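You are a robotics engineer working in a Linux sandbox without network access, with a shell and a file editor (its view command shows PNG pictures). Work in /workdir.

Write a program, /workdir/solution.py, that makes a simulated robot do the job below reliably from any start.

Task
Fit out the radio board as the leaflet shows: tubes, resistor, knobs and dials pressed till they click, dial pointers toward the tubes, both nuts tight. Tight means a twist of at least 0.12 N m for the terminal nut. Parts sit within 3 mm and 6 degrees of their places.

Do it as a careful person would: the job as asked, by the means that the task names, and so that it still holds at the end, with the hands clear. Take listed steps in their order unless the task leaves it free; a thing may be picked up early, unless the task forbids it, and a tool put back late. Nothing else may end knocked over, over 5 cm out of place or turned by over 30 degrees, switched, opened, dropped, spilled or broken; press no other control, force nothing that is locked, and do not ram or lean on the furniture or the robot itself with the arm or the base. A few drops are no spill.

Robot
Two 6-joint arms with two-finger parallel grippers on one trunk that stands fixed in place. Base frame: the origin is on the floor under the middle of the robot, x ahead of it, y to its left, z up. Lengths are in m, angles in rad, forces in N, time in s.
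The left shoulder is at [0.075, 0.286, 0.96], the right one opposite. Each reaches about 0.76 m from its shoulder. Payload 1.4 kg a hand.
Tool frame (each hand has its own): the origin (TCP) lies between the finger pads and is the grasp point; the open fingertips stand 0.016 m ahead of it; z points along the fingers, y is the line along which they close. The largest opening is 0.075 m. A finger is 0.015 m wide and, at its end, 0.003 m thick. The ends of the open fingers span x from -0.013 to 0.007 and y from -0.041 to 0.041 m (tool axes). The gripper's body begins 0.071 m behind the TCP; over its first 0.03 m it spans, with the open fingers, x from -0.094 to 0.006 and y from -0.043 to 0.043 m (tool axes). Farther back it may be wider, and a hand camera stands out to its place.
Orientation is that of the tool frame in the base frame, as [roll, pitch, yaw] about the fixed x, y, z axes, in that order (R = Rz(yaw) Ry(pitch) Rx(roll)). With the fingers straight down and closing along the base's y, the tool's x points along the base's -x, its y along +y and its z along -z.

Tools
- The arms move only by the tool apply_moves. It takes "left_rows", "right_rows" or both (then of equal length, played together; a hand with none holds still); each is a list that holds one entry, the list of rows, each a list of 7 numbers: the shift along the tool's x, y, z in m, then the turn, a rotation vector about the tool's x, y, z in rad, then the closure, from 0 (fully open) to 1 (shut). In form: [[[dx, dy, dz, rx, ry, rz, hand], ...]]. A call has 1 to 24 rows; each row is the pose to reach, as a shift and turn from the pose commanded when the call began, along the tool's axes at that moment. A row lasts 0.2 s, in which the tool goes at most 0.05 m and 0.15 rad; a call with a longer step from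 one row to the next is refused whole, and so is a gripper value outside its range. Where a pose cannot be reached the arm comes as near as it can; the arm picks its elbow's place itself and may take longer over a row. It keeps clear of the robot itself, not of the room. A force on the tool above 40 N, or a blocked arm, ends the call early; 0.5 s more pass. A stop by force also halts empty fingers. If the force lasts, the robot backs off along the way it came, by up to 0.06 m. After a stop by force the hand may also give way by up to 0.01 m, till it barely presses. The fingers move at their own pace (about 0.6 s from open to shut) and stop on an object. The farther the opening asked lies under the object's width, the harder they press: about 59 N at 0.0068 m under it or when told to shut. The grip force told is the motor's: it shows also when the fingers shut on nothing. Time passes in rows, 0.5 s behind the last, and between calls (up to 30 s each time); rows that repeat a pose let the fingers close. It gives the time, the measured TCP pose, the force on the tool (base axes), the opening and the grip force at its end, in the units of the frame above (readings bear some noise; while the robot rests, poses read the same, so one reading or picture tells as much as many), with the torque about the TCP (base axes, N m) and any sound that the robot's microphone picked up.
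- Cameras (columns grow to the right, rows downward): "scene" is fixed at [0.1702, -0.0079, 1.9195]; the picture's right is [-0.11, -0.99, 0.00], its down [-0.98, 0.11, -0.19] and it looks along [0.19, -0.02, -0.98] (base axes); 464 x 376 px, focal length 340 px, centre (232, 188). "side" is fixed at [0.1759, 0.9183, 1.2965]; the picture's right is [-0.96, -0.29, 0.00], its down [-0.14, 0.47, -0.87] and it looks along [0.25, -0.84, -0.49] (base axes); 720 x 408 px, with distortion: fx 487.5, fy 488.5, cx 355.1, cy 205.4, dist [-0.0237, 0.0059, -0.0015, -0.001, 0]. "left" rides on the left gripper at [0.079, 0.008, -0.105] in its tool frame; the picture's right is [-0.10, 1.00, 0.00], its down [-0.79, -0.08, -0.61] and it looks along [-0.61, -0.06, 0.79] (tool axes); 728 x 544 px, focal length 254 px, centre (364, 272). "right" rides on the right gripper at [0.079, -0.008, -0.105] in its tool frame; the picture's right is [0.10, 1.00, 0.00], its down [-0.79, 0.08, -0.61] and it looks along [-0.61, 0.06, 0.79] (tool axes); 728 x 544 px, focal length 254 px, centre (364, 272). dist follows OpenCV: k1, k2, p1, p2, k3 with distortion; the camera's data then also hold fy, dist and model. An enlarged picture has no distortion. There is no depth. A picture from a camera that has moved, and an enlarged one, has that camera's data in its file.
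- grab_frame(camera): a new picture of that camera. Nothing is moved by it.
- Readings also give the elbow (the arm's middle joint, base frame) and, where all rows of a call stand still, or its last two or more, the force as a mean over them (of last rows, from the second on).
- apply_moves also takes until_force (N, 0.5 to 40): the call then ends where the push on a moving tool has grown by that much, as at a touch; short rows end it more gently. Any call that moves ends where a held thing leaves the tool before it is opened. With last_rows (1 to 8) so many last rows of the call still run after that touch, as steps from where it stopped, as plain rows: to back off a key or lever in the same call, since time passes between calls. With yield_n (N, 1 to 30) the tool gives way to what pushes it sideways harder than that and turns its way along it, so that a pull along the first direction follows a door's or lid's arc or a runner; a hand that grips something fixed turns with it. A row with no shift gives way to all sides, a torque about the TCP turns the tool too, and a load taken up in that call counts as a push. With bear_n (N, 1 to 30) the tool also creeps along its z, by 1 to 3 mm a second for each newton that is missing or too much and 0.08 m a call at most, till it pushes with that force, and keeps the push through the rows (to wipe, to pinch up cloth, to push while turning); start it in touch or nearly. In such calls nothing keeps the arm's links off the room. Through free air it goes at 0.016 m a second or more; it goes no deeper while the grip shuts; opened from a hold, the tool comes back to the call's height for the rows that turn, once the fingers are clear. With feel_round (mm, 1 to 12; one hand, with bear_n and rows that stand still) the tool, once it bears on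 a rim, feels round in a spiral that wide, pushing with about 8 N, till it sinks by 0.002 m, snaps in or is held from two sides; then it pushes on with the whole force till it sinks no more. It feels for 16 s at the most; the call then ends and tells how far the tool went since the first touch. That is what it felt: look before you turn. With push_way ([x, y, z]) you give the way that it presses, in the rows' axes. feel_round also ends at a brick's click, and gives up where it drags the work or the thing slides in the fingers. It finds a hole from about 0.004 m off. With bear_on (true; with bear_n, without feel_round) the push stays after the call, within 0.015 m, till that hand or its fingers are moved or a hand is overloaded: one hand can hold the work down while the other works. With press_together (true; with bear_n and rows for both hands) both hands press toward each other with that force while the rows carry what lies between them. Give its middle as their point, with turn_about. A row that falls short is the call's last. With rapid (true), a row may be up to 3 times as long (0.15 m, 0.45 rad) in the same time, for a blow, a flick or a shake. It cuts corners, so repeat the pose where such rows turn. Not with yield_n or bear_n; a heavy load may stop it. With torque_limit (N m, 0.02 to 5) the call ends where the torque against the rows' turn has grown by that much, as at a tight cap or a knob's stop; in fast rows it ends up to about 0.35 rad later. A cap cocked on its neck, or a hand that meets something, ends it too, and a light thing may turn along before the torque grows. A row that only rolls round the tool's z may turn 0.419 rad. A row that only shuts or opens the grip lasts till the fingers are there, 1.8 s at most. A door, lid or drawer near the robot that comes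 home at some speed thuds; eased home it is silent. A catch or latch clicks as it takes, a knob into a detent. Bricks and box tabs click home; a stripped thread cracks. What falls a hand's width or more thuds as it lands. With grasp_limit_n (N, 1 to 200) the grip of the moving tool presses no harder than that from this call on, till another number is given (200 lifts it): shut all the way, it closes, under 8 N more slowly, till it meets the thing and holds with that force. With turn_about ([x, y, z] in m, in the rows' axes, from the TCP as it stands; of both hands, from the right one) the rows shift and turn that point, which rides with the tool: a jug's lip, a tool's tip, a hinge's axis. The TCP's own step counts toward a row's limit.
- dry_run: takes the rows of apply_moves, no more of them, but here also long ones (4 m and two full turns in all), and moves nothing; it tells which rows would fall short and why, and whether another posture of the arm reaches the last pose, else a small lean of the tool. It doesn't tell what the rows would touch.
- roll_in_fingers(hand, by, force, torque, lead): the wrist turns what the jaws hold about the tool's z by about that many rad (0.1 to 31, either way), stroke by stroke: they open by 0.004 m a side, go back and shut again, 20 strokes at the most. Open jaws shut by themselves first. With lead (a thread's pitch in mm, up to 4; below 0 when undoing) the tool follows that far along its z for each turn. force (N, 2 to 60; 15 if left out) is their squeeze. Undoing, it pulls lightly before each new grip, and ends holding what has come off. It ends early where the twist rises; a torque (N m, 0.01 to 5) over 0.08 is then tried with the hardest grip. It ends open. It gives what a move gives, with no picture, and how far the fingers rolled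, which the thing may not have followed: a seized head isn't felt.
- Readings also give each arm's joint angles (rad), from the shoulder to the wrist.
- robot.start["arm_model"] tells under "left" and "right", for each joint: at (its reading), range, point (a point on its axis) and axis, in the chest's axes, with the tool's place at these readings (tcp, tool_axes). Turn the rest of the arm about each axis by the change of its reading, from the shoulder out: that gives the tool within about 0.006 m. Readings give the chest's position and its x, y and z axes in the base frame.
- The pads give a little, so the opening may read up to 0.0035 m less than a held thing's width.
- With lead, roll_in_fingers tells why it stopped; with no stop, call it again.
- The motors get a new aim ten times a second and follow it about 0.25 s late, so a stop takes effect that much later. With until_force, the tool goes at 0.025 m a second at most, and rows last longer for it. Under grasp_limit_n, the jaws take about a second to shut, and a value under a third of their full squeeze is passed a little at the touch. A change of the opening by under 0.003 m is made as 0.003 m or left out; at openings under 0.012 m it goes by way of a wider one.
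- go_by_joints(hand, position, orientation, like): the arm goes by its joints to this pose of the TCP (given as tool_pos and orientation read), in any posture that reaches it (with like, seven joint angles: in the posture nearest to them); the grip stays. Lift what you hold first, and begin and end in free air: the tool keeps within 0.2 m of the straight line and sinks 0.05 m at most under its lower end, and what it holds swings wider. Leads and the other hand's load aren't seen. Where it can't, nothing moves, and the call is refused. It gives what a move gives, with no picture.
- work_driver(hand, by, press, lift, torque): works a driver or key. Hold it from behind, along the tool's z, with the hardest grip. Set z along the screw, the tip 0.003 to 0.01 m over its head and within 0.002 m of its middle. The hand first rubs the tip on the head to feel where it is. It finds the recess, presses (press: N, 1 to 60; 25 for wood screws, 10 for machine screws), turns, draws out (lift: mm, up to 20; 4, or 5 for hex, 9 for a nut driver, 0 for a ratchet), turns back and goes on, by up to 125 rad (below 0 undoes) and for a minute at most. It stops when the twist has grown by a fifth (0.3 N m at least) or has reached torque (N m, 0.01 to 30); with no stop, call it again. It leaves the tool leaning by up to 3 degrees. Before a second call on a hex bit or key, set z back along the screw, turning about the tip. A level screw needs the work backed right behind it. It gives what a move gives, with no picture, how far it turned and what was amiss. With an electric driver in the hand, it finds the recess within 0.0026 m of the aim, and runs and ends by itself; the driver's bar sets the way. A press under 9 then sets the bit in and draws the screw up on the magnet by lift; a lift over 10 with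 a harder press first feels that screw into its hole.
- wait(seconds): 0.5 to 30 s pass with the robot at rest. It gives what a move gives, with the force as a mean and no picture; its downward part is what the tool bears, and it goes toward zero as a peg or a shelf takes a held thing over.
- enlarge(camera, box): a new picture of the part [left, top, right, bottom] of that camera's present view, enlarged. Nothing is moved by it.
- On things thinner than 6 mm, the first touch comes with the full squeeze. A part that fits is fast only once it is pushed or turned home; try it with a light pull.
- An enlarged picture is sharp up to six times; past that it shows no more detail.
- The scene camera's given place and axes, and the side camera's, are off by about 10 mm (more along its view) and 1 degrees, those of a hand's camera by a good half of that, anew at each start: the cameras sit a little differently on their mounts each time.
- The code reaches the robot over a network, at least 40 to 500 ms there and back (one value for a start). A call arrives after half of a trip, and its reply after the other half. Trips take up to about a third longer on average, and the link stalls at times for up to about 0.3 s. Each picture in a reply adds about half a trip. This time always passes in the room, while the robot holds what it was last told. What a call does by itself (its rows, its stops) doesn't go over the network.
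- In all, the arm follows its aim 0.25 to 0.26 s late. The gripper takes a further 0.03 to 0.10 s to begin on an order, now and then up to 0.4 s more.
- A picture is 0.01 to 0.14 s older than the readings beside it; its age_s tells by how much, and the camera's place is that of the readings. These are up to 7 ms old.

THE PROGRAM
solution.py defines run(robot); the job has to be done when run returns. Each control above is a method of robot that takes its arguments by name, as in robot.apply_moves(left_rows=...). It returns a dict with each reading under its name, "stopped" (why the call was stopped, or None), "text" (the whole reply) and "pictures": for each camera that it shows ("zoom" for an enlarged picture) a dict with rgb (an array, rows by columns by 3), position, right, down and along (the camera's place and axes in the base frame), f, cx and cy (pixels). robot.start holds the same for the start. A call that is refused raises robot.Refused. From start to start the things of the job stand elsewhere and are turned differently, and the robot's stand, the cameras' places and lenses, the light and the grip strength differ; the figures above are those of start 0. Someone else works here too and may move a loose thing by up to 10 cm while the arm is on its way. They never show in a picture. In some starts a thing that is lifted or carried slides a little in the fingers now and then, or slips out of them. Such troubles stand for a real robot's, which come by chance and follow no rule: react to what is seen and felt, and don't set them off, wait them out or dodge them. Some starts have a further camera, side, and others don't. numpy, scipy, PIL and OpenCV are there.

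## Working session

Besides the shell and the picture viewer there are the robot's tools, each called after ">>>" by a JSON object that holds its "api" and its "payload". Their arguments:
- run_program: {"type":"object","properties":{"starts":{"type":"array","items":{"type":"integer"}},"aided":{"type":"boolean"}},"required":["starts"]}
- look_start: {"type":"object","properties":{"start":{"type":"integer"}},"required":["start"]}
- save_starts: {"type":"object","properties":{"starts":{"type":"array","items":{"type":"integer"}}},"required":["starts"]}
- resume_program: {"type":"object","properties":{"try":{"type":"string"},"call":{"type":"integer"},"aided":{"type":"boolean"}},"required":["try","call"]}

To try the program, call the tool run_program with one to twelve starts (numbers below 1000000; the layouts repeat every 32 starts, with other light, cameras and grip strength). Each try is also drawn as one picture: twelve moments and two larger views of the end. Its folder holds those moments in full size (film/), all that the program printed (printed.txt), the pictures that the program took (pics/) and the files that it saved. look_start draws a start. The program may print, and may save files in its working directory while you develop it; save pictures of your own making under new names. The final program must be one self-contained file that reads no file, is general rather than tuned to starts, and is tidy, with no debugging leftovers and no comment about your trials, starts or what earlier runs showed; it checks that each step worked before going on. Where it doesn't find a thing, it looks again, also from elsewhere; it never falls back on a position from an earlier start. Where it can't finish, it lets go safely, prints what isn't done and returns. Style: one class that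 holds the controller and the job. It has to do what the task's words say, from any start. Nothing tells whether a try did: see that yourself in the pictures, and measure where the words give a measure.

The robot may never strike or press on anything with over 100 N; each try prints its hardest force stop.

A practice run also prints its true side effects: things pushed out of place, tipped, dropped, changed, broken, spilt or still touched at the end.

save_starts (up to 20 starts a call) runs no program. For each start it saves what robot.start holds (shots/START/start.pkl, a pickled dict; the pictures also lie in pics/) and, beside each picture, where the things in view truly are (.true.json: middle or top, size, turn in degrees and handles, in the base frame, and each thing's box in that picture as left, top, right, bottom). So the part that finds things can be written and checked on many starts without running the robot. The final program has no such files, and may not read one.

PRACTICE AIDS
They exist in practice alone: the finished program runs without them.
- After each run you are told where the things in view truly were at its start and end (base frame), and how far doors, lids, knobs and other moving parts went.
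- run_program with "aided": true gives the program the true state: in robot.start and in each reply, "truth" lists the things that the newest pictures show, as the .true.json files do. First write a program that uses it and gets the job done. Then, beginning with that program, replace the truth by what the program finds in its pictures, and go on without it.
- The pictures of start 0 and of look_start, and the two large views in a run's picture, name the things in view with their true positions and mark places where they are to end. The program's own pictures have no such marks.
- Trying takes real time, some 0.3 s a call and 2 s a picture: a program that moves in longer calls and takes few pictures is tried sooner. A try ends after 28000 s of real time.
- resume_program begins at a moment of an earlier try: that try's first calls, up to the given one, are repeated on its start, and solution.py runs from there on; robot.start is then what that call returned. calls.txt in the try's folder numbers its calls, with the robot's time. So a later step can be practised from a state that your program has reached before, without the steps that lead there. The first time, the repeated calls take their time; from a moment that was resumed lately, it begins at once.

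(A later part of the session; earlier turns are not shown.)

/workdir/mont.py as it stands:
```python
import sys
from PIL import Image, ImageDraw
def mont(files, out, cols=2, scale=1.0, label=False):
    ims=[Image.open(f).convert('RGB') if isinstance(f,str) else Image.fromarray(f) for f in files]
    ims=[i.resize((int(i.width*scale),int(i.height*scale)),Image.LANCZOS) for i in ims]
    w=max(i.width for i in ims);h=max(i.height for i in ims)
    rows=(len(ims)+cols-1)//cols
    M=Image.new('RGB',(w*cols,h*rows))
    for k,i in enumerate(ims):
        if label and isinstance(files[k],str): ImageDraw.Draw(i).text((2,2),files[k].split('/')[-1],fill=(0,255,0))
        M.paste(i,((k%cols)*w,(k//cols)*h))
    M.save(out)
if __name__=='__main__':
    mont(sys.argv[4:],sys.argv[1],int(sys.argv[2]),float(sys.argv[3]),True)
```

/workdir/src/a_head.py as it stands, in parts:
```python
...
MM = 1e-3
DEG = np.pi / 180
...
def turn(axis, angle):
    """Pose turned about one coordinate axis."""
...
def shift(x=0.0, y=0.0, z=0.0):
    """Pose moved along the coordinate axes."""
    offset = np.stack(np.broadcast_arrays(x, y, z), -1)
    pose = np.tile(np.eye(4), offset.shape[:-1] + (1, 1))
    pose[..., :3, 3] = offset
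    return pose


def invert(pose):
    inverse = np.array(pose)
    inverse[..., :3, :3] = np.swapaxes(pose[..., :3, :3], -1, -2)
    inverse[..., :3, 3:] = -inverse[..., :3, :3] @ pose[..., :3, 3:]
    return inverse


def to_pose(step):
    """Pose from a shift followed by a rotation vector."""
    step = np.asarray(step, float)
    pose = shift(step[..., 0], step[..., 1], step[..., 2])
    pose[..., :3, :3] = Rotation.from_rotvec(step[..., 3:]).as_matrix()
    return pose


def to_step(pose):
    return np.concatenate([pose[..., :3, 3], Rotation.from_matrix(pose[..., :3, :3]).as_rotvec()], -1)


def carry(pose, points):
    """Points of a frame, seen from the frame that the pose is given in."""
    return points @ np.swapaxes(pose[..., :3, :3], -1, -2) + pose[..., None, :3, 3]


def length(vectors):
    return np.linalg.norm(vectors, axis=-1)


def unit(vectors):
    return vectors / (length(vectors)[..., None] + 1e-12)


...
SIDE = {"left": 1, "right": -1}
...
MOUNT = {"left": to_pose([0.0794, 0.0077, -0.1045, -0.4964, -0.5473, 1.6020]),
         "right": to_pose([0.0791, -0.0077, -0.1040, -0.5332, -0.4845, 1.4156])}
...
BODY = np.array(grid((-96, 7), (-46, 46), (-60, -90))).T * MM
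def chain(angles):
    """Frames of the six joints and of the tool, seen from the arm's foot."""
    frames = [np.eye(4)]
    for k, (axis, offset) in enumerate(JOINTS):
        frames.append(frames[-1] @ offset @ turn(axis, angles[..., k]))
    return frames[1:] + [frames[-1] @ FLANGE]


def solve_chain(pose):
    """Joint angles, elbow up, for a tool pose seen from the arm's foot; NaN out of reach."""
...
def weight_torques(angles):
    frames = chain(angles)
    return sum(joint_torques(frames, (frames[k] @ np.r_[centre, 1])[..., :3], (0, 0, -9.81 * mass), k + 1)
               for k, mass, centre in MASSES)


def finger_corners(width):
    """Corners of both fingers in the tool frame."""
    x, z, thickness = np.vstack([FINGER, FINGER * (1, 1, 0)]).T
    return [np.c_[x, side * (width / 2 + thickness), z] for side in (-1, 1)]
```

View /workdir/tmp/m1.png

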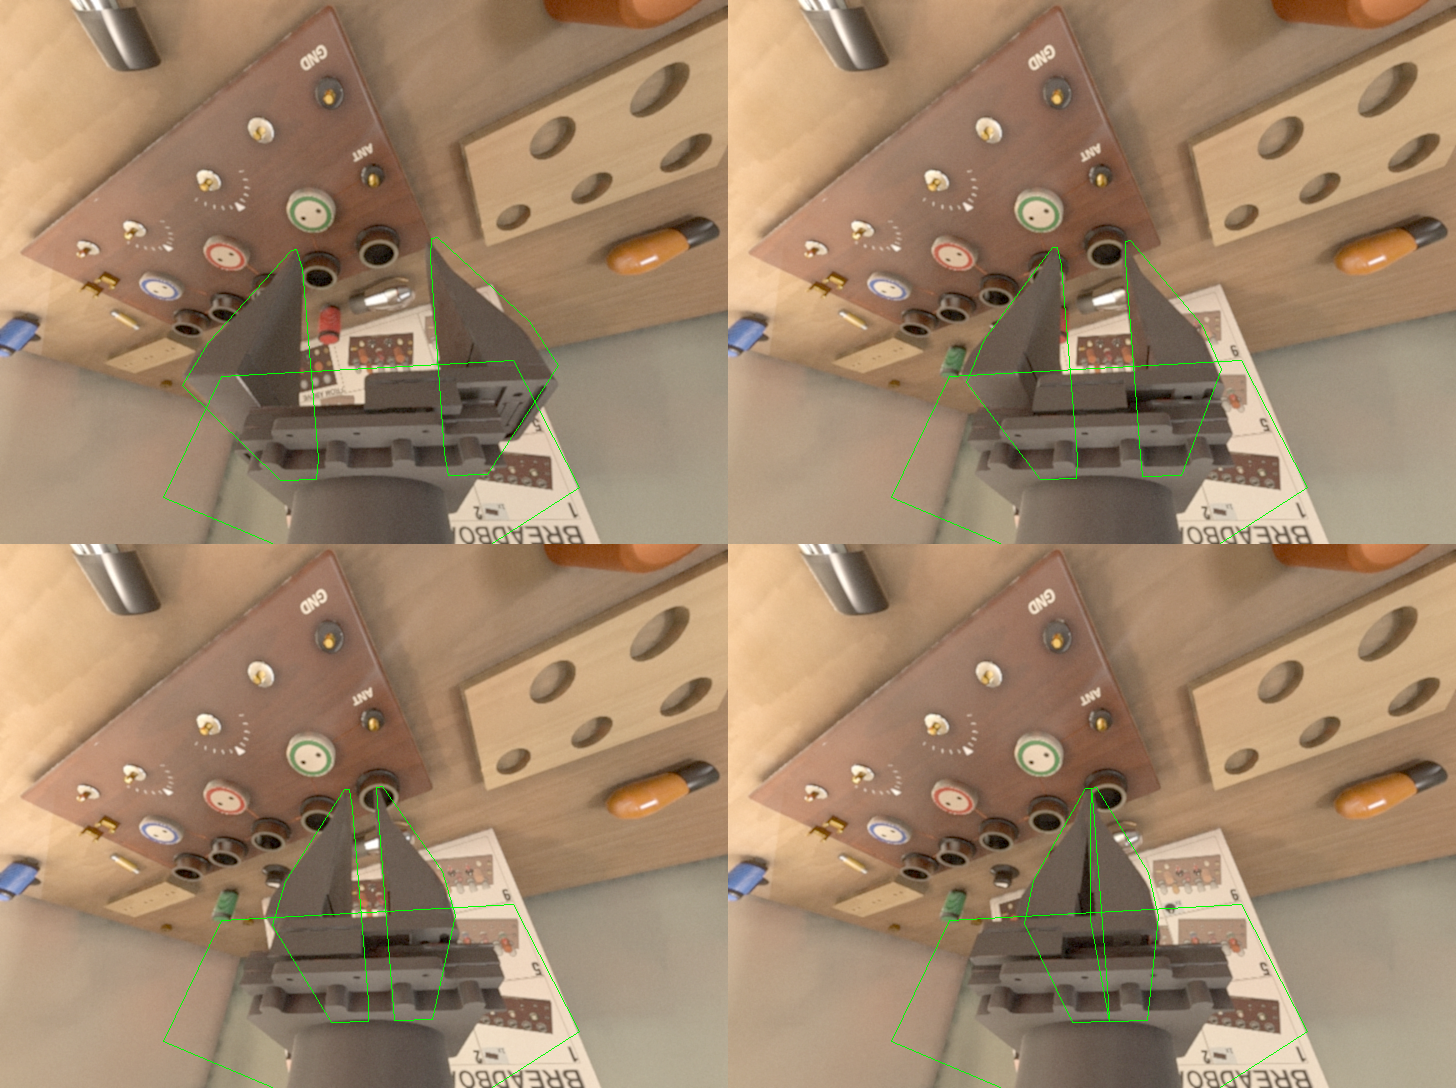

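View /workdir/tmp/m2.png

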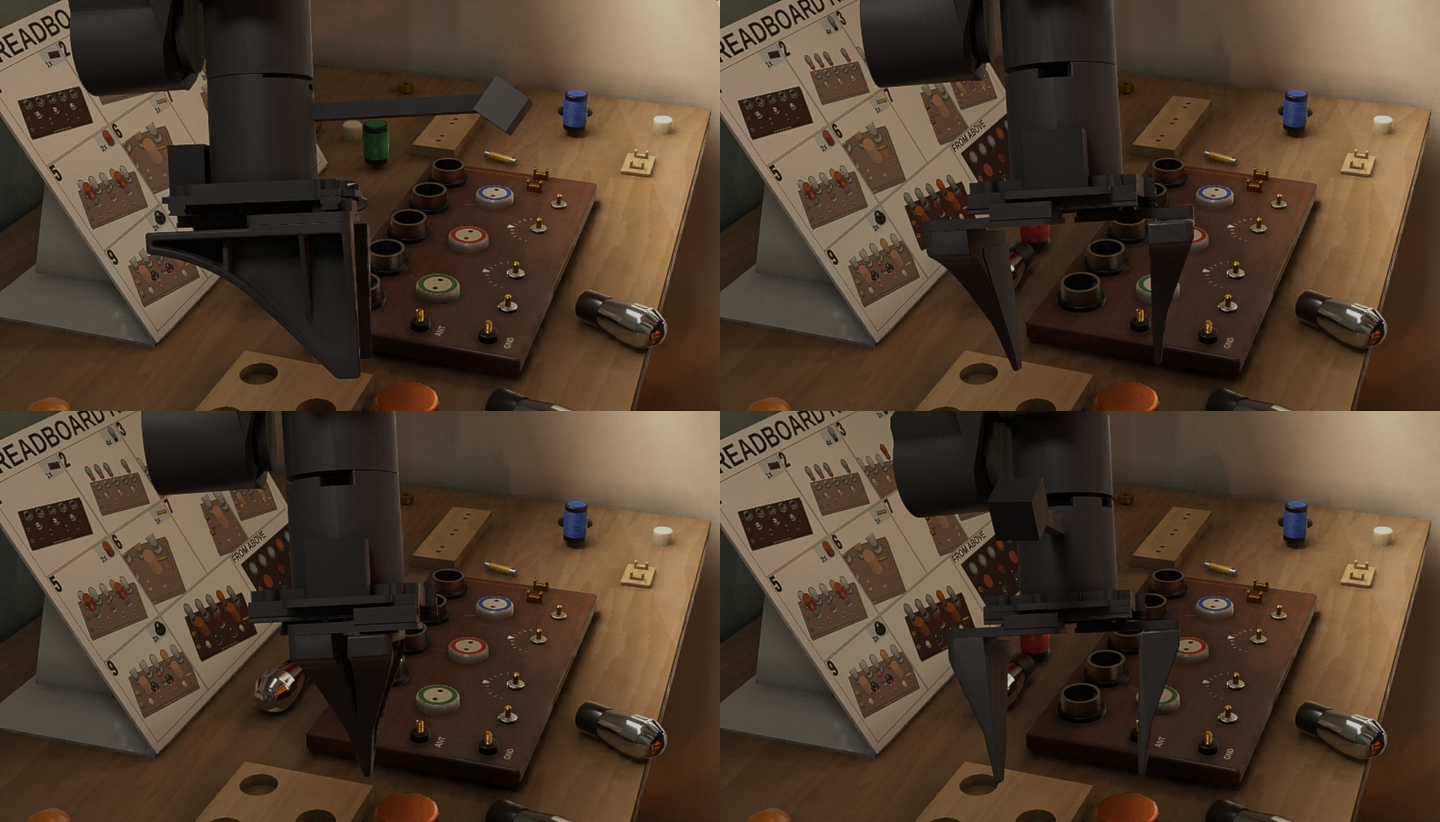

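```bash
cd /workdir/src; cat > b_model.py <<'E'


# Colours are square roots of RGB. Shiny surfaces take any colour, so they have none.
BLACK, WHITE, CREAM = (0.25, 0.25, 0.25), (0.95, 0.92, 0.88), (0.9, 0.85, 0.72)
WOOD, MAHOGANY = (0.72, 0.62, 0.5), (0.55, 0.42, 0.38)
GREEN, RED, BLUE = (0.42, 0.65, 0.42), (0.8, 0.38, 0.36), (0.42, 0.52, 0.78)
SHINY = (np.nan,) * 3


def turned(*outline):
    """Solid of revolution from nodes (radius mm, height mm, colour up to the next node)."""
    nodes = np.array([node[:2] for node in outline]) * MM
    return SimpleNamespace(nodes=nodes, colours=np.array([node[2] for node in outline[:-1]]),
                           radius=nodes[:, 0].max(), height=nodes[:, 1].max())


def outer_radius(solid, heights):
    rising = solid.nodes[:solid.nodes[:, 1].argmax() + 1]
    return np.interp(heights, rising[:, 1], rising[:, 0], left=0, right=0)


def solid_edges(solid, eye, backdrop, spacing=2 * MM):
    """Visible edges of a turned solid as rows of point, tangent and contrast (right minus left)."""
    nodes, colours = solid.nodes, solid.colours
    slopes = np.diff(nodes, axis=0)
    normals = unit(slopes[:, ::-1] * (1, -1))
    distance, bearing = np.hypot(eye[0], eye[1]), np.arctan2(eye[1], eye[0])
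    rows = [np.zeros((0, 9))]
    for k in range(1, len(slopes)):
        radius, height = nodes[k]
        angle = np.linspace(0, 2 * np.pi, max(8, int(2 * np.pi * radius / spacing)), endpoint=False)
        below, above = normals[k - 1:k + 1] @ [distance * np.cos(angle - bearing) - radius,
                                               np.full_like(angle, eye[2] - height)] > 0
        convex = slopes[k - 1, 0] * slopes[k, 1] > slopes[k - 1, 1] * slopes[k, 0]
        painted = not np.array_equal(colours[k - 1], colours[k], equal_nan=True)
        contrast = np.where(below[:, None], colours[k - 1], backdrop) - np.where(above[:, None], colours[k], backdrop)
        tangent = np.c_[-np.sin(angle), np.cos(angle), 0 * angle]
        ring = np.c_[radius * np.cos(angle), radius * np.sin(angle), height + 0 * angle, tangent, contrast]
        rows.append(ring[(below & above & painted) | ((below != above) & convex)])
    for k in np.flatnonzero(normals[:, 0] > 0.1):
        cosine = normals[k] @ (nodes[k] - (0, eye[2])) / (normals[k, 0] * distance + 1e-12)
        count = round(length(slopes[k]) / spacing)
        if abs(cosine) < 1 and count:
            radius, height = (nodes[k] + (np.arange(count)[:, None] + 0.5) / count * slopes[k]).T
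            for side in (-1, 1):
                angle = bearing + side * np.arccos(cosine)
                out = np.array([np.cos(angle), np.sin(angle)])
                shared = np.r_[side * unit(np.r_[slopes[k, 0] * out, slopes[k, 1]]), backdrop - colours[k]]
                rows.append(np.c_[radius[:, None] * out, height, np.tile(shared, (count, 1))])
    edges = np.vstack(rows)
    sight = edges[:, None, :3] + unit(eye - edges[:, :3])[:, None] * np.geomspace(0.002, 0.08, 14)[:, None]
    hidden = length(sight[..., :2]) < outer_radius(solid, sight[..., 2]) - 0.3 * MM
    return edges[~hidden.any(1)]


def outline_edges(corners, contrast, count=3):
    """Edges of a flat mark whose corners (mm) run counter-clockwise; contrast is outside minus inside."""
    corners = np.array(corners, float) * MM
    sides = np.roll(corners, -1, 0) - corners
    return np.array([np.r_[corner + side * share, unit(side), contrast] for corner, side in zip(corners, sides)
                     for share in np.linspace(0, 1, count + 2)[1:-1] if length(side) > 2 * MM])


def carry_edges(pose, edges):
    return np.c_[carry(pose, edges[:, :3]), edges[:, 3:6] @ pose[:3, :3].T, edges[:, 6:]]


# The board. Its frame lies in the middle of its top, x along it, y toward the tubes.
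TABLE = 0.74
BOARD_TOP = 0.0225
SOCKET = turned((18.7, 4, MAHOGANY), (18.7, 19.8, CREAM), (15.2, 19.8, BLACK), (15.2, 4, BLACK))
WASHER = turned((8.2, 0, MAHOGANY), (8.2, 3.15, WHITE), (3, 3.15, WHITE))
COIL_BASE = {colour: turned((20.5, 9.7, CREAM), (18.14, 9.7, colour), (13.6, 9.7, CREAM), (0, 9.7, CREAM))
             for colour in (GREEN, RED, BLUE)}
PIN_HOLE = turned((4, 9.7, CREAM), (2.3, 9.7, BLACK), (0, 9.7, BLACK))
FIXTURES = ([(SOCKET, x, 64) for x in (-140, -70, 0, 70, 140)]
            + [(COIL_BASE[GREEN], -105, 0), (COIL_BASE[RED], 0, 0), (COIL_BASE[BLUE], 105, 0)]
            + [(PIN_HOLE, x + pin, 0) for x in (-105, 0, 105) for pin in (-8, 8)]
            + [(WASHER, -113, -70), (WASHER, -50, -62), (WASHER, 50, -62), (WASHER, 113, -70)])
PRINT = np.subtract(MAHOGANY, WHITE)
POINTER_MARK = outline_edges([(0, 24.2, 0), (4, 32.8, 0), (-4, 32.8, 0)], PRINT)
TICK_MARK = outline_edges([(0.4, 26.5, 0), (0.4, 30, 0), (-0.4, 30, 0), (-0.4, 26.5, 0)], PRINT, 1)
MARKS = np.vstack([carry_edges(shift(x * MM, -62 * MM) @ turn(Z, 15 * DEG * k), TICK_MARK if k else POINTER_MARK)
                   for x in (-50, 50) for k in range(-5, 6)])


def board_edges(eye):
    return np.vstack([MARKS] + [carry_edges(shift(x * MM, y * MM), solid_edges(
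        solid, eye - (x * MM, y * MM, 0), MAHOGANY, 4 * MM)) for solid, x, y in FIXTURES])


def project(view, points):
    """Picture coordinates of points; those behind the camera land far outside."""
    local = (points - view.pose[:3, 3]) @ view.pose[:3, :3]
    return local[..., :2] / np.maximum(local[..., 2:], 1e-4) * view.focal + view.centre - 0.5


def sample(image, pixels):
    pixels = np.clip(pixels, -9, 9999).astype(np.float32)
    return cv2.remap(image, pixels[..., 0], pixels[..., 1], cv2.INTER_LINEAR)


def blur(image, sigma):
    return cv2.GaussianBlur(image, (0, 0), sigma)


def hide(view, points):
    """Mark what the hull of these points covers in the view as not to be used."""
    if ((points - view.pose[:3, 3]) @ view.pose[:3, 2]).min() > 0.005:
        hull = cv2.convexHull(np.clip(project(view, points), -2e4, 2e4).astype(np.int32))
        cv2.fillConvexPoly(view.clear, hull, 0)
        cv2.polylines(view.clear, [hull], True, 0, int(view.focal / 40))


def find_edges(view, edges, pose, reach):
    """Look across each edge for the best step in colour; gives gradients, offsets, strengths and noise."""
    rays = edges[:, :3] - (invert(pose) @ view.pose[:, 3])[:3]
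    across = unit(np.cross(rays, edges[:, 3:6]))
    middle = project(view, carry(pose, edges[:, :3]))
    stride = (project(view, carry(pose, edges[:, :3] + across * 1e-4)) - middle) * 1e4
    usable = sample(view.clear, middle[None])[0] == 255 if len(edges) else np.zeros(0, bool)
    if not usable.any():
        return np.zeros((0, 9))
    edges, across, middle, stride = edges[usable], across[usable], middle[usable], stride[usable]
    pixel = 1 / length(stride)
    reach = np.maximum(reach, 1.5 * pixel)
    step = np.maximum(reach / 10, 0.5 * pixel)
    offsets = step[:, None] * np.arange(-14, 15)
    image = blur(view.image, max(0.6, np.median(step / pixel)))
    profile = sample(image, middle[:, None] + offsets[..., None] * stride[:, None])
    change = profile[:, 4:] - profile[:, :-4]
    expected = (change * unit(np.nan_to_num(edges[:, None, 6:]))).sum(-1)
    response = np.where(np.isnan(edges[:, 6:7]), length(change), expected)
    before, here, after = response[:, :-2], response[:, 1:-1], response[:, 2:]
    offsets = offsets[:, 3:-3]
    merit = np.sqrt(np.clip(here, 0, None)) * np.exp(-0.5 * (offsets / reach[:, None]) ** 2)
    merit *= (here >= before) & (here > after)
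    best = np.arange(len(edges)), merit.argmax(1)
    bend = np.minimum(before + after - 2 * here, -1e-9)
    offset = offsets[best] + step * np.clip(0.5 * (before - after) / bend, -1, 1)[best]
    strength = np.clip(here[best] / 0.1, 0, 1) ** 2 * (merit[best] > 0)
    return np.c_[across, np.cross(edges[:, :3], across), offset, strength, np.hypot(0.15 * MM, 0.4 * pixel)]


def fit_edges(views, edges_for, pose, information, reaches):
    """Move a model onto its edges in the views, held near the first pose by the prior information.

    Gives the pose, the share of its edges that were found, their number and what they tell.
    """
    first = pose
    for reach in reaches:
        found = np.vstack([find_edges(view, edges_for((invert(pose) @ view.pose[:, 3])[:3]), pose, reach * MM)
                           for view in views])
        gradient, (offset, strength, noise) = found[:, :6], found[:, 6:].T
        moved, step = to_step(invert(first) @ pose), np.zeros(6)
        for share in (0.8, 0.5, 0.35, 0.25, 0.25):
            scale = np.maximum(share * reach * MM, 1.5 * noise)
            weight = strength / (1 + ((offset - gradient @ step) / scale) ** 2) ** 2 / (2 * noise) ** 2
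            told = gradient.T @ (gradient * weight[:, None])
            step = np.linalg.solve(told + information, gradient.T @ (weight * offset) - information @ moved)
        pose = pose @ to_pose(step)
    agreeing = (strength * np.exp(-0.5 * ((offset - gradient @ step) / (1.5 * noise)) ** 2)).sum()
    return SimpleNamespace(pose=pose, share=agreeing / max(len(found), 10), count=agreeing, information=told)


def certainty(*spreads):
    """Information matrix from the spreads of three shifts (mm) and three turns (degrees)."""
    return np.diag(1 / (np.array(spreads) * np.repeat([MM, DEG], 3)) ** 2)


# Maps of the table seen from above: rows run along x, columns along y.
CELL = 2.5 * MM
MAP_X, MAP_Y = np.meshgrid(np.arange(0.12, 0.88, CELL), np.arange(-0.72, 0.72, CELL), indexing="ij")


def map_pixels(view, height):
    return project(view, np.stack([MAP_X, MAP_Y, np.full_like(MAP_X, height)], -1))


def spot_board(view, yaws):
    """Coarse board pose: the best match of its painted fixtures with the view as seen from above."""
    pixels = map_pixels(view, TABLE + BOARD_TOP + 0.01)
    clear = (sample(view.clear, pixels) == 255).astype(np.float32)[..., None]
    above = sample(view.image, pixels) * clear
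    detail = (above - blur(above, 8) / (blur(clear, 8)[..., None] + 1e-3)) * clear
    detail = blur(np.tanh(detail * 4), 1.2)
    best = (-np.inf, None)
    for yaw in yaws:
        painting = np.full((141, 141, 3), MAHOGANY, np.float32)
        for solid, x, y in FIXTURES:
            row, column = 70 + (turn(Z, yaw) @ (x * MM, y * MM, 0, 1))[:2] / CELL
            for (radius, _), colour in zip(solid.nodes, solid.colours):
                cv2.circle(painting, (int(column * 8), int(row * 8)), int(radius / CELL * 8), colour.tolist(), -1, 8, 3)
        template = blur(painting, 1.2) - blur(painting, 8)
        template += 2 * (template - template.mean(-1, keepdims=True))
        score = sum(cv2.filter2D(detail[..., k], -1, template[..., k]) for k in range(3))
        at = np.unravel_index(score.argmax(), score.shape)
        if score[at] > best[0]:
            best = (score[at], shift(MAP_X[at], MAP_Y[at], TABLE + BOARD_TOP) @ turn(Z, yaw))
    return best[1]


def tool_pose(hand, angles, errors):
    """True tool pose of an arm with these errors at these motor angles."""
    bent = angles + errors[:6] + errors[6:12] * weight_torques(angles)
    return foot_pose(hand, errors) @ chain(bent)[-1]


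def foot_pose(hand, errors):
    return shift(0.06, 0.3 * SIDE[hand], 0.96) @ to_pose(errors[12:18])


def camera_mount(hand, errors):
    return MOUNT[hand] @ to_pose(errors[18:24])


NO_ERRORS = np.zeros(24)
E
cat > ../dev/c2.py <<'E'
import sys,pickle,time;sys.path[:0]=['/workdir/src','/workdir']
exec(open('/workdir/src/a_head.py').read()+open('/workdir/src/b_model.py').read())
from mont import mont
np.set_printoptions(precision=2,suppress=True,linewidth=170)
def mkview(h,c,w=.075):
    given=np.eye(4);given[:3,:3]=Rotation.from_matrix(np.array([c['right'],c['down'],c['along']]).T).as_matrix();given[:3,3]=c['position']
    v=SimpleNamespace(image=np.sqrt(c['rgb'].astype(np.float32)/255+.01),focal=c['f'],centre=np.array([c['cx'],c['cy']]),pose=given,clear=np.zeros(c['rgb'].shape[:2],np.uint8))
    v.clear[3:-3,3:-3]=255
    T=given@invert(MOUNT[h]);v.angles=solve_chain(invert(foot_pose(h,NO_ERRORS))@T)
    for P in finger_corners(w)+[BODY]: hide(v,carry(T,P))
    return v
def draw(v,E,pose,s=1):
    im=(np.clip(v.image,0,1)*255).astype(np.uint8);im[v.clear==0]//=2
    for u in project(v,carry(pose,E[:,:3])): cv2.circle(im,tuple((u*8).astype(int).clip(-1e5,1e5).tolist()),6,(0,255,0),-1,cv2.LINE_AA,3)
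    return im
if __name__=='__main__':
  ims=[]
  for s in(0,6,7):
    L=pickle.load(open(f'/workdir/runs/006_start{s}/log.pkl','rb'))
    for h in('left','right'):
        V=[mkview(h,e['c']) for e in L if e['kind']=='pic' and e['h']==h]
        V.sort(key=lambda v:-v.pose[2,3])
        for v in V[:2]:
            t=time.time();B=spot_board(v,np.arange(0,360,4)*DEG);t1=time.time()
            f=fit_edges([v],board_edges,B,certainty(20,20,20,4,4,4),(10,8,6,5,4,3,2,1.5,1))
            print(s,h,v.pose[2,3].round(2),to_step(B)/([MM]*3+[DEG]*3),to_step(f.pose)/([MM]*3+[DEG]*3),round(f.share,2),round(f.count),round(t1-t,2),round(time.time()-t1,2))
            ims.append(draw(v,board_edges((invert(f.pose)@v.pose[:,3])[:3]),f.pose))
  mont(ims,'/workdir/tmp/m1.png',3,.75)
E
python ../dev/c2.py
```

```text
0 left 1.03 [432.5 -62.5 762.5   0.    0.  -88. ] [428.62 -61.01 765.65  -2.12   0.99 -85.59] 0.61 314 1.69 0.07Traceback (most recent call last):
  File "/workdir/src/../dev/c2.py", line 27, in <module>
    ims.append(draw(v,board_edges((invert(f.pose)@v.pose[:,3])[:3]),f.pose))
               ~~~~^^^^^^^^^^^^^^^^^^^^^^^^^^^^^^^^^^^^^^^^^^^^^^^^^^^^^^^^
  File "/workdir/src/../dev/c2.py", line 14, in draw
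    for u in project(v,carry(pose,E[:,:3])): cv2.circle(im,tuple((u*8).astype(int).clip(-1e5,1e5).tolist()),6,(0,255,0),-1,cv2.LINE_AA,3)
                                             ~~~~~~~~~~^^^^^^^^^^^^^^^^^^^^^^^^^^^^^^^^^^^^^^^^^^^^^^^^^^^^^^^^^^^^^^^^^^^^^^^^^^^^^^^^^^
cv2.error: OpenCV(4.12.0) :-1: error: (-5:Bad argument) in function 'circle'
> Overload resolution failed:
>  - Can't parse 'center'. Sequence item with index 0 has a wrong type
>  - Can't parse 'center'. Sequence item with index 0 has a wrong type
```

View /workdir/tmp/m1.png

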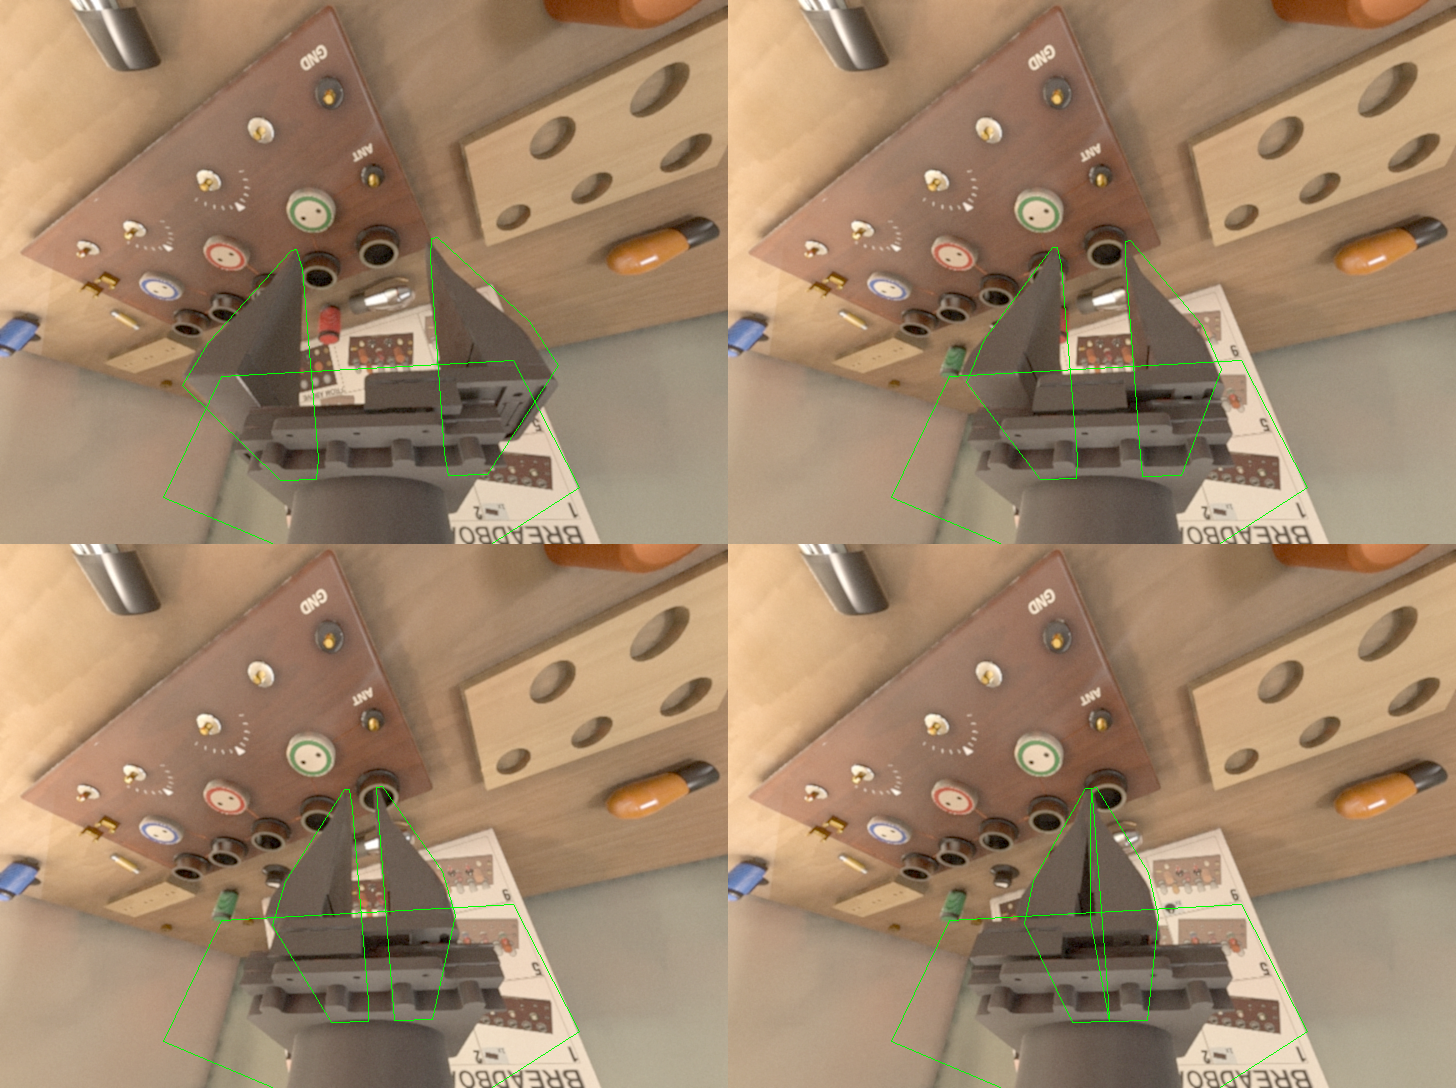

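```bash
cd /workdir/src; sed -i 's/(u\*8).astype(int).clip(-1e5,1e5).tolist()/(u*8).clip(-1e5,1e5).astype(int).tolist()/' ../dev/c2.py; sed -i 's/for v in V\[:2\]:/for v in V[:12]:/; s/ims.append(draw/if f.share<.5: ims.append(draw/' ../dev/c2.py; python ../dev/c2.py
```

```text
0 left 1.03 [432.5 -62.5 762.5   0.    0.  -88. ] [428.62 -61.01 765.65  -2.12   0.99 -85.59] 0.61 314 1.64 0.07
0 left 1.03 [452.5 -52.5 762.5   0.    0.  -84. ] [448.93 -52.25 765.66  -1.51  -1.36 -85.41] 0.54 291 1.56 0.07
0 left 1.02 [447.5 -70.  762.5   0.    0.  -88. ] [449.71 -70.33 767.11  -0.56  -4.72 -85.27] 0.6 234 1.59 0.06
0 left 1.02 [440.  -60.  762.5   0.    0.  -88. ] [441.01 -55.64 763.91   0.28  -3.1  -85.02] 0.57 308 1.58 0.07
0 left 1.0 [435.  -60.  762.5   0.    0.  -88. ] [435.38 -57.24 765.99  -1.04  -2.97 -85.36] 0.6 343 1.57 0.07
0 left 1.0 [437.5 -67.5 762.5   0.    0.  -88. ] [435.82 -61.01 767.45  -1.56  -2.5  -85.35] 0.54 316 1.58 0.07
0 left 1.0 [455.  -67.5 762.5   0.    0.  -88. ] [450.4  -61.93 767.96  -1.82  -0.61 -85.3 ] 0.52 272 1.6 0.07
0 left 0.99 [452.5 -47.5 762.5   0.    0.  -84. ] [441.92 -51.35 765.65  -2.65  -1.24 -85.12] 0.54 293 1.61 0.07
0 left 0.98 [455.  -50.  762.5   0.    0.  -84. ] [441.57 -52.53 767.56  -3.75  -1.43 -85.48] 0.52 296 1.61 0.07
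0 left 0.98 [467.5 -65.  762.5   0.    0.  -88. ] [455.55 -55.06 771.33  -2.63  -0.5  -85.35] 0.4 200 1.61 0.07
0 left 0.98 [440.  -62.5 762.5   0.    0.  -88. ] [434.66 -60.37 766.83  -2.35  -1.48 -84.98] 0.62 333 1.6 0.07
0 left 0.98 [437.5 -62.5 762.5   0.    0.  -88. ] [428.6  -60.8  764.76  -2.4   -1.82 -85.1 ] 0.61 264 1.62 0.07
0 right 1.03 [425.  -52.5 762.5   0.    0.  -84. ] [423.92 -54.34 766.34  -0.09   0.67 -86.54] 0.79 392 1.6 0.07
0 right 1.03 [442.5 -30.  762.5   0.    0.  -88. ] [424.91 -33.68 769.96   0.69   1.1  -86.51] 0.75 458 1.63 0.07
0 right 1.03 [652.5  52.5 762.5   0.    0.   52. ] [631.08  40.37 774.94  -0.38  -1.54  51.02] 0.18 101 1.67 0.07
0 right 1.02 [250.  -62.5 762.5   0.    0.  -88. ] [245.47 -67.19 786.66  -8.45  -6.94 -91.62] 0.07 36 1.66 0.08
0 right 1.01 [430.  -37.5 762.5   0.    0.  -84. ] [423.14 -40.1  770.17   0.9    1.54 -86.69] 0.75 399 1.64 0.08
0 right 1.0 [432.5 -40.  762.5   0.    0.  -84. ] [425.97 -40.67 768.62   0.92   1.91 -86.38] 0.77 439 1.63 0.08
0 right 1.0 [442.5 -45.  762.5   0.    0.  -88. ] [438.36 -38.81 769.17   0.51   1.43 -86.83] 0.82 446 1.61 0.07
0 right 0.99 [440.  -40.  762.5   0.    0.  -88. ] [432.72 -38.52 769.25   0.59   0.09 -86.52] 0.79 483 1.61 0.08
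0 right 0.99 [445.  -47.5 762.5   0.    0.  -88. ] [436.05 -40.75 769.43  -0.59   0.34 -87.08] 0.8 455 1.62 0.07
0 right 0.98 [425.  -47.5 762.5   0.    0.  -84. ] [421.19 -49.17 766.88  -0.3    1.61 -86.62] 0.83 382 1.59 0.07
0 right 0.98 [745.  -40.  762.5   0.    0.    0. ] [737.54 -42.67 770.65  -3.58   1.35  -1.62] 0.17 106 1.6 0.08
0 right 0.98 [432.5 -42.5 762.5   0.    0.  -84. ] [422.55 -44.97 763.13  -0.51   0.41 -86.68] 0.72 438 1.55 0.07
6 left 1.03 [405.   -5.  762.5  -0.   -0.  -92. ] [396.68  -3.7  768.12  -1.21   2.08 -89.71] 0.79 385 1.6 0.07
6 left 1.03 [412.5   2.5 762.5  -0.   -0.  -92. ] [403.1    2.36 764.53  -0.27   1.74 -89.92] 0.72 407 1.57 0.07
6 left 1.02 [392.5 -10.  762.5  -0.   -0.  -92. ] [392.51  -7.59 763.43  -1.12   1.82 -89.84] 0.81 309 1.59 0.06
6 left 1.02 [385.   -0.  762.5  -0.   -0.  -92. ] [384.99   2.76 763.52  -1.     2.71 -89.72] 0.8 422 1.62 0.07
6 left 1.0 [387.5   2.5 762.5  -0.   -0.  -92. ] [384.13   1.89 759.05  -1.22   2.74 -89.93] 0.81 469 1.7 0.08
6 left 1.0 [402.5 -10.  762.5  -0.   -0.  -92. ] [396.89  -6.56 764.22  -1.72   1.98 -89.68] 0.71 415 1.76 0.08
6 left 0.99 [417.5  10.  762.5  -0.   -0.  -92. ] [404.96   5.38 765.33  -0.33   1.78 -89.44] 0.71 361 1.76 0.08
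6 left 0.98 [410.    5.  762.5   0.    0.  -88. ] [404.08   3.97 767.67  -0.09   1.94 -89.6 ] 0.8 407 1.76 0.07
6 left 0.98 [417.5  12.5 762.5  -0.   -0.  -92. ] [405.73   7.34 763.18  -0.16   1.73 -89.2 ] 0.69 392 1.78 0.08
6 left 0.98 [402.5  -5.  762.5  -0.   -0.  -92. ] [394.41  -3.23 764.52  -1.05   1.86 -89.56] 0.74 402 1.89 0.09
6 left 0.98 [400.   -7.5 762.5  -0.   -0.  -92. ] [396.5   -7.07 760.32  -2.12   1.81 -89.72] 0.61 338 1.84 0.08
6 left 0.98 [407.5  -7.5 762.5  -0.   -0.  -92. ] [394.1   -4.39 765.58  -0.61   1.64 -89.96] 0.73 313 1.79 0.08
6 right 1.05 [392.5  17.5 762.5  -0.   -0.  -92. ] [393.45  14.39 764.8    1.89   2.03 -94.48] 0.76 433 1.78 0.08
6 right 1.03 [422.5 -10.  762.5  -0.   -0.  -96. ] [406.47 -12.34 766.71   1.02   1.51 -94.21] 0.65 386 1.78 0.08
6 right 1.03 [412.5  17.5 762.5  -0.   -0.  -92. ] [409.34  12.82 770.55   2.38   1.97 -93.85] 0.71 379 1.81 0.08
6 right 1.01 [415.   -7.5 762.5  -0.   -0.  -92. ] [411.47  -7.82 766.13   1.49   0.96 -94.44] 0.7 322 1.81 0.08
6 right 1.01 [407.5  -2.5 762.5  -0.   -0.  -92. ] [403.1   -1.93 764.99   1.07   1.74 -94.55] 0.75 397 1.85 0.09
6 right 1.0 [400.   -5.  762.5  -0.   -0.  -96. ] [391.95  -3.64 762.92   1.66   2.79 -94.11] 0.74 442 1.87 0.08
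6 right 1.0 [395.  -12.5 762.5  -0.   -0.  -96. ] [388.7   -8.03 763.93   0.96   0.98 -94.36] 0.77 388 1.83 0.08
6 right 0.99 [ 652.5   40.   762.5   -0.    -0.  -100. ] [ 673.12   45.76  755.79    1.08   -2.5  -100.38] 0.12 59 1.78 0.07
6 right 0.99 [415.   17.5 762.5  -0.   -0.  -92. ] [409.88   6.34 773.99   1.73   2.93 -93.88] 0.63 372 1.71 0.08
6 right 0.98 [ 795.  -137.5  762.5    0.     0.     4. ] [ 815.17 -134.21  756.83    2.8    -0.48    5.95] 0.11 70 1.7 0.08
6 right 0.98 [ 720.  -132.5  762.5    0.     0.   172. ] [ 713.34 -128.62  764.94    0.9     1.69  174.14] 0.13 76 1.7 0.08
6 right 0.98 [412.5 -17.5 762.5   0.    0.   84. ] [409.67 -18.62 764.99   2.86  -0.05  86.03] 0.3 172 1.71 0.08
7 left 1.03 [400.  -37.5 762.5   0.    0.  -88. ] [399.26 -37.19 771.42  -0.85  -2.17 -87.22] 0.6 332 1.61 0.07
7 left 1.02 [407.5 -42.5 762.5   0.    0.  -88. ] [405.64 -39.24 771.91  -0.83  -3.12 -87.49] 0.67 266 1.71 0.07
7 left 1.02 [407.5 -37.5 762.5   0.    0.  -88. ] [411.92 -34.32 769.94  -0.83  -1.34 -87.01] 0.69 372 1.73 0.08
7 left 1.0 [407.5 -37.5 762.5   0.    0.  -88. ] [407.49 -34.33 771.5   -1.27  -1.72 -87.48] 0.7 394 1.72 0.08
7 left 1.0 [405.  -37.5 762.5   0.    0.  -88. ] [405.77 -33.32 771.33  -1.46  -1.33 -87.67] 0.64 372 1.65 0.07
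7 left 1.0 [405.  -40.  762.5  -0.   -0.  -92. ] [403.14 -36.03 771.28  -1.24  -2.2  -87.78] 0.6 318 1.6 0.07
7 left 0.99 [400.  -37.5 762.5   0.    0.  -88. ] [395.88 -37.37 769.62  -1.7   -2.05 -87.18] 0.59 311 1.65 0.07
7 left 0.98 [402.5 -37.5 762.5   0.    0.  -84. ] [397.89 -39.92 769.07  -1.2   -1.45 -87.01] 0.72 364 1.65 0.07
7 left 0.98 [417.5 -37.5 762.5   0.    0.  -84. ] [396.74 -38.45 770.66  -1.99  -2.37 -87.39] 0.58 331 1.68 0.08
7 left 0.98 [402.5 -32.5 762.5   0.    0.  -88. ] [396.48 -31.78 768.54  -2.48  -0.85 -87.35] 0.67 349 1.65 0.07
7 left 0.98 [405.  -32.5 762.5   0.    0.  -84. ] [404.6  -30.64 774.    -1.12  -2.03 -87.7 ] 0.5 263 1.69 0.07
7 left 0.98 [400.  -37.5 762.5   0.    0.  -88. ] [393.64 -39.1  767.03  -1.87  -1.69 -87.41] 0.71 388 1.65 0.07
7 right 1.04 [420.  -12.5 762.5   0.    0.  -88. ] [421.05 -14.57 765.44   3.28  -1.35 -89.23] 0.74 400 1.63 0.07
7 right 1.03 [420.  -20.  762.5   0.    0.  -88. ] [419.63 -24.09 771.69   2.65  -1.43 -89.77] 0.74 384 1.65 0.07
7 right 1.03 [405.  -17.5 762.5  -0.   -0.  -92. ] [406.22 -17.24 759.69  -4.4    9.54 -89.31] 0.19 118 1.73 0.08
7 right 1.02 [405.  -25.  762.5  -0.   -0.  -92. ] [409.92 -22.75 759.73  -1.75   7.2  -89.24] 0.24 107 1.64 0.08
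7 right 1.01 [407.5 -22.5 762.5   0.    0.  -88. ] [408.34 -24.34 768.24   3.24  -0.67 -89.21] 0.72 338 1.72 0.07
7 right 1.0 [412.5 -12.5 762.5   0.    0.  -88. ] [412.52 -15.58 770.54   3.58   0.16 -89.12] 0.74 402 1.62 0.07
7 right 1.0 [405.  -12.5 762.5  -0.   -0.  -92. ] [402.32 -10.05 763.77   4.94  -0.61 -88.97] 0.78 428 1.62 0.07
7 right 0.99 [420.  -17.5 762.5   0.    0.  -88. ] [418.7  -24.8  774.76   2.24  -1.74 -89.76] 0.63 381 1.66 0.07
7 right 0.98 [412.5 -20.  762.5   0.    0.  -88. ] [411.18 -21.87 770.73   3.16  -0.8  -89.28] 0.81 355 1.65 0.07
7 right 0.98 [407.5 -20.  762.5  -0.   -0.  -92. ] [402.86 -21.75 768.51  -2.72   6.8  -89.21] 0.22 121 1.84 0.08
7 right 0.98 [432.5 115.  762.5   0.    0.  -60. ] [429.47 109.47 761.5   -3.63   2.53 -58.51] 0.12 66 1.73 0.08
7 right 0.98 [402.5 -10.  762.5  -0.   -0.  -92. ] [403.82 -11.48 767.41  -2.39   3.06 -90.15] 0.24 119 1.89 0.09
```

```bash
cd /workdir; cat runs/007_start0/printed.txt | head -40; cat dev/e4.py; cat runs/008_start0/printed.txt | head -70; cat runs/009_start0/calls.txt | head
```

```text
after go [-0.28 -0.47  0.2  -0.17 -0.14  0.17]
0 [-0.29 -0.38  0.2  -0.12 -0.24  0.15] [-1.3, 1.3, 0.3]
0.3 [ 0.24 -0.02  0.44  0.31  0.11  0.3 ] [0.9, -2.1, 0.5]
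0.6 [0.42 0.11 0.73 0.26 0.34 0.52] [2.0, 0.1, 1.3]
0.9 [0.69 0.62 0.95 0.71 0.57 0.58] [0.4, -0.4, 0.5]
1.2 [1.01 0.84 1.12 0.99 0.78 0.71] [1.9, -0.9, 1.4]
1.5 [1.3  1.21 1.34 1.23 1.01 1.32] [5.6, -2.5, 0.8]
1.2 [1.34 1.25 1.19 1.32 1.13 1.36] [4.8, -3.0, -0.1]
0.9 [0.97 1.12 1.16 0.9  0.79 0.94] [-1.4, 1.0, -0.5]
0.6 [0.82 0.84 0.79 0.65 0.63 0.93] [5.6, -1.7, -0.7]
0.3 [0.45 0.68 0.44 0.34 0.62 0.7 ] [-2.0, 1.6, 0.5]
0 [0.16 0.51 0.25 0.31 0.2  0.09] [-4.7, 2.4, -2.7]
-0.3 [-0.08 -0.02 -0.17 -0.37  0.16  0.03] [-1.7, 2.3, -0.8]
-0.6 [-0.32 -0.25 -0.48 -0.32 -0.02 -0.35] [-3.6, 2.1, -0.7]
-0.9 [-0.67 -0.75 -0.61 -1.05 -0.53 -0.57] [9.1, -4.9, 1.1]
-1.5 [-1.34 -1.01 -1.65 -1.1  -1.33 -1.32] [5.1, -1.9, -0.1]
0 [-0.2  -0.66  0.24 -0.36 -0.19 -0.02] [6.3, -3.4, 0.4]
dither 1 [-0.11  0.02 -0.11  0.34 -0.08 -0.19] [-8.1, 3.7, -1.8]
dither 1 [ 0.02  0.15 -0.06  0.07  0.08  0.1 ] [-2.0, 1.8, -1.1]
dither 2 [ 0.06  0.15 -0.03 -0.07  0.07 -0.13] [-4.2, 1.8, -0.6]
dither 2 [-0.2   0.18 -0.25  0.32 -0.07 -0.12] [-7.2, 3.5, -2.5]
wait [-0.07  0.16 -0.29  0.32 -0.06 -0.04]
0.0747
0.0377
0.0147
0.0
def run(robot):
    x=X(robot);h='left'
    x.go('right',[.25,-.45,.97],tool(-.6))
    p,R=np.array([.43,.1,.87]),tool(-.3,.2)
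    x.go(h,p,R);q0=x.cmd=ik(h,p,R)
    def rep(tag):
        a,B=pose(x.st,h);b,_=fk(h,x.cmd);print(tag,np.degrees(ik(h,a,B)-x.cmd).round(2),((a-b)*1e3).round(1),x.st[h+'_wrist_force'])
    for i in range(3): x.rows(h,[q0]);rep('hold')
    for i in range(2): x.st=robot.wait(seconds=1);rep('wait')
    x.rows(h,[q0]*10);rep('hold10')
    up=[ik(h,p+[0,0,z],R) for z in(.01,.02,.03)]
    for n in(0,0,0,3,3,10,10):
        x.rows(h,up+up[::-1]+[q0]*(1+n));rep(f'down{n}')
    slow=[ik(h,p+[0,0,z],R) for z in(.01,.008,.006,.004,.002,0)]
    for n in(0,0,0):
        x.rows(h,slow);rep('slow')
    for d in([.001,0,0],[.002,0,0],[.003,0,0],[.002,0,0],[.001,0,0],[0,0,0],[0,.001,0],[0,.002,0],[0,.003,0],[0,.002,0],[0,.001,0],[0,0,0]):
        x.rows(h,[ik(h,p+d,R)]);rep(str(d))
    for k in range(8):
        x.rows(h,[ik(h,p-[0,0,.002*(k+1)],R)]);rep('z')
    x.save()
hold [0.14 0.27 0.13 0.13 0.32 0.04] [-1.4  0.9 -2.4] [1.0, -1.1, -0.3]
hold [0.14 0.27 0.13 0.13 0.32 0.04] [-1.4  0.9 -2.4] [0.7, 0.7, -0.1]
hold [0.14 0.27 0.13 0.13 0.32 0.04] [-1.4  0.9 -2.4] [0.3, -0.5, 0.1]
wait [ 0.13  0.15  0.29 -0.03  0.3   0.04] [-1.4  0.9 -2.3] [0.4, 0.0, 0.0]
wait [ 0.12  0.16  0.27 -0.02  0.3   0.02] [-1.4  0.8 -2.3] [0.6, 0.5, -0.4]
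hold10 [ 0.12  0.16  0.26 -0.    0.3   0.02] [-1.4  0.8 -2.2] [-0.4, 0.2, 0.0]
down0 [ 0.18 -0.2  -0.4   0.3   0.35  0.11] [ 1.2 -0.2  3.1] [2.6, -1.4, 1.5]
down0 [ 0.2  -0.41 -0.19  0.31  0.3   0.13] [0.6 0.5 3.7] [-5.4, 3.3, 0.9]
down0 [ 0.15 -0.41 -0.21  0.22  0.28  0.14] [0.9 0.  3.8] [0.2, 0.8, 1.5]
down3 [ 0.05 -0.44 -0.14  0.18  0.26  0.04] [ 0.4 -0.6  3.7] [0.4, -0.4, 0.3]
down3 [ 0.05 -0.34 -0.24  0.29  0.3   0.15] [ 0.3 -0.6  3.4] [-0.4, -0.2, 1.4]
down10 [ 0.06 -0.23 -0.3   0.35  0.32  0.16] [ 0.2 -0.5  2.9] [0.0, 0.3, 1.0]
down10 [ 0.07 -0.44 -0.2   0.34  0.31  0.17] [ 0.1 -0.3  3.9] [-0.2, 1.2, 1.7]
slow [ 0.02 -0.33 -0.35  0.39  0.29  0.12] [ 0.3 -0.9  3.8] [0.6, 0.7, 1.3]
slow [-0.02 -0.35 -0.43  0.49  0.31  0.2 ] [ 0.2 -1.1  4.3] [1.6, 0.0, 1.2]
slow [ 0.11 -0.25 -0.17  0.24  0.33  0.21] [ 0.2 -0.1  2.5] [-1.3, 0.4, 0.3]
[0.001, 0, 0] [-0.02 -0.28  0.11  0.19  0.23  0.07] [-1.2 -0.2  1.5] [-7.6, 3.7, -0.9]
[0.002, 0, 0] [ 0.01 -0.45  0.53 -0.06  0.23  0.1 ] [-1.9  0.4  0.9] [-7.6, 4.9, -0.9]
[0.003, 0, 0] [-0.04 -0.52  0.48 -0.01  0.27  0.05] [-2.  -0.1  1.6] [-1.9, 0.4, 0.1]
[0.002, 0, 0] [ 0.04 -0.46  0.37 -0.14  0.24  0.08] [-0.8 -0.   1.6] [0.1, 0.6, 0.5]
[0.001, 0, 0] [ 0.07 -0.26  0.03  0.01  0.25  0.11] [ 0.1 -0.2  1.7] [0.3, -1.0, 0.9]
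[0, 0, 0] [ 0.03  0.03 -0.04  0.14  0.26  0.11] [-0.6 -0.2  0. ] [-4.3, 1.6, -1.3]
[0, 0.001, 0] [ 0.09  0.13 -0.13  0.19  0.28  0.17] [-0.3  0.1 -0.3] [1.8, -1.7, 0.7]
[0, 0.002, 0] [-0.06  0.24 -0.3   0.24  0.25  0.02] [-0.4 -1.1 -0.4] [0.9, -1.3, -0.3]
[0, 0.003, 0] [-0.03  0.26 -0.01  0.06  0.16  0.04] [-0.9 -0.3 -1.8] [6.8, -4.2, -1.0]
[0, 0.002, 0] [0.04 0.28 0.04 0.11 0.21 0.17] [-1.1  0.4 -2.1] [0.7, -0.7, 0.9]
[0, 0.001, 0] [0.08 0.17 0.03 0.03 0.31 0.27] [-0.6  0.2 -1.3] [-1.7, 0.7, -0.6]
[0, 0, 0] [ 0.08 -0.06  0.25 -0.08  0.29  0.27] [-0.9  0.4 -0.7] [1.6, -0.5, 0.4]
z [ 0.07 -0.08 -0.13  0.33  0.29  0.27] [-0.6  0.2  1.1] [-0.9, 0.0, -0.5]
z [ 0.18 -0.23 -0.32  0.38  0.31  0.38] [0.7 0.4 3. ] [5.7, -3.9, 0.4]
z [ 0.05 -0.01 -0.68  0.41  0.27  0.26] [ 1.6 -1.1  3. ] [-0.5, 0.5, 0.8]
z [ 0.1  -0.17 -0.32  0.33  0.3   0.31] [ 0.6 -0.2  2.6] [1.3, -0.1, 0.9]
z [ 0.14 -0.35 -0.08  0.26  0.31  0.35] [0.1 0.4 2.8] [4.3, -3.2, 2.0]
z [ 0.08 -0.23 -0.32  0.38  0.29  0.28] [ 0.4 -0.3  3. ] [-3.2, 2.5, -0.7]
z [ 0.02 -0.34 -0.26  0.2   0.3   0.24] [ 0.8 -1.   3.5] [0.4, 0.3, 1.5]
z [ 0.14 -0.37 -0.07  0.14  0.34  0.35] [0.5 0.1 2.9] [-0.6, 0.3, 0.4]
1 1.2 s go_by_joints
2 2.9 s go_by_joints
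3 5.7 s apply_moves
4 6.8 s apply_moves
5 8.7 s apply_moves
6 10.7 s apply_moves
7 12.6 s apply_moves
8 14.6 s apply_moves
9 16.5 s apply_moves
10 18.5 s apply_moves
```

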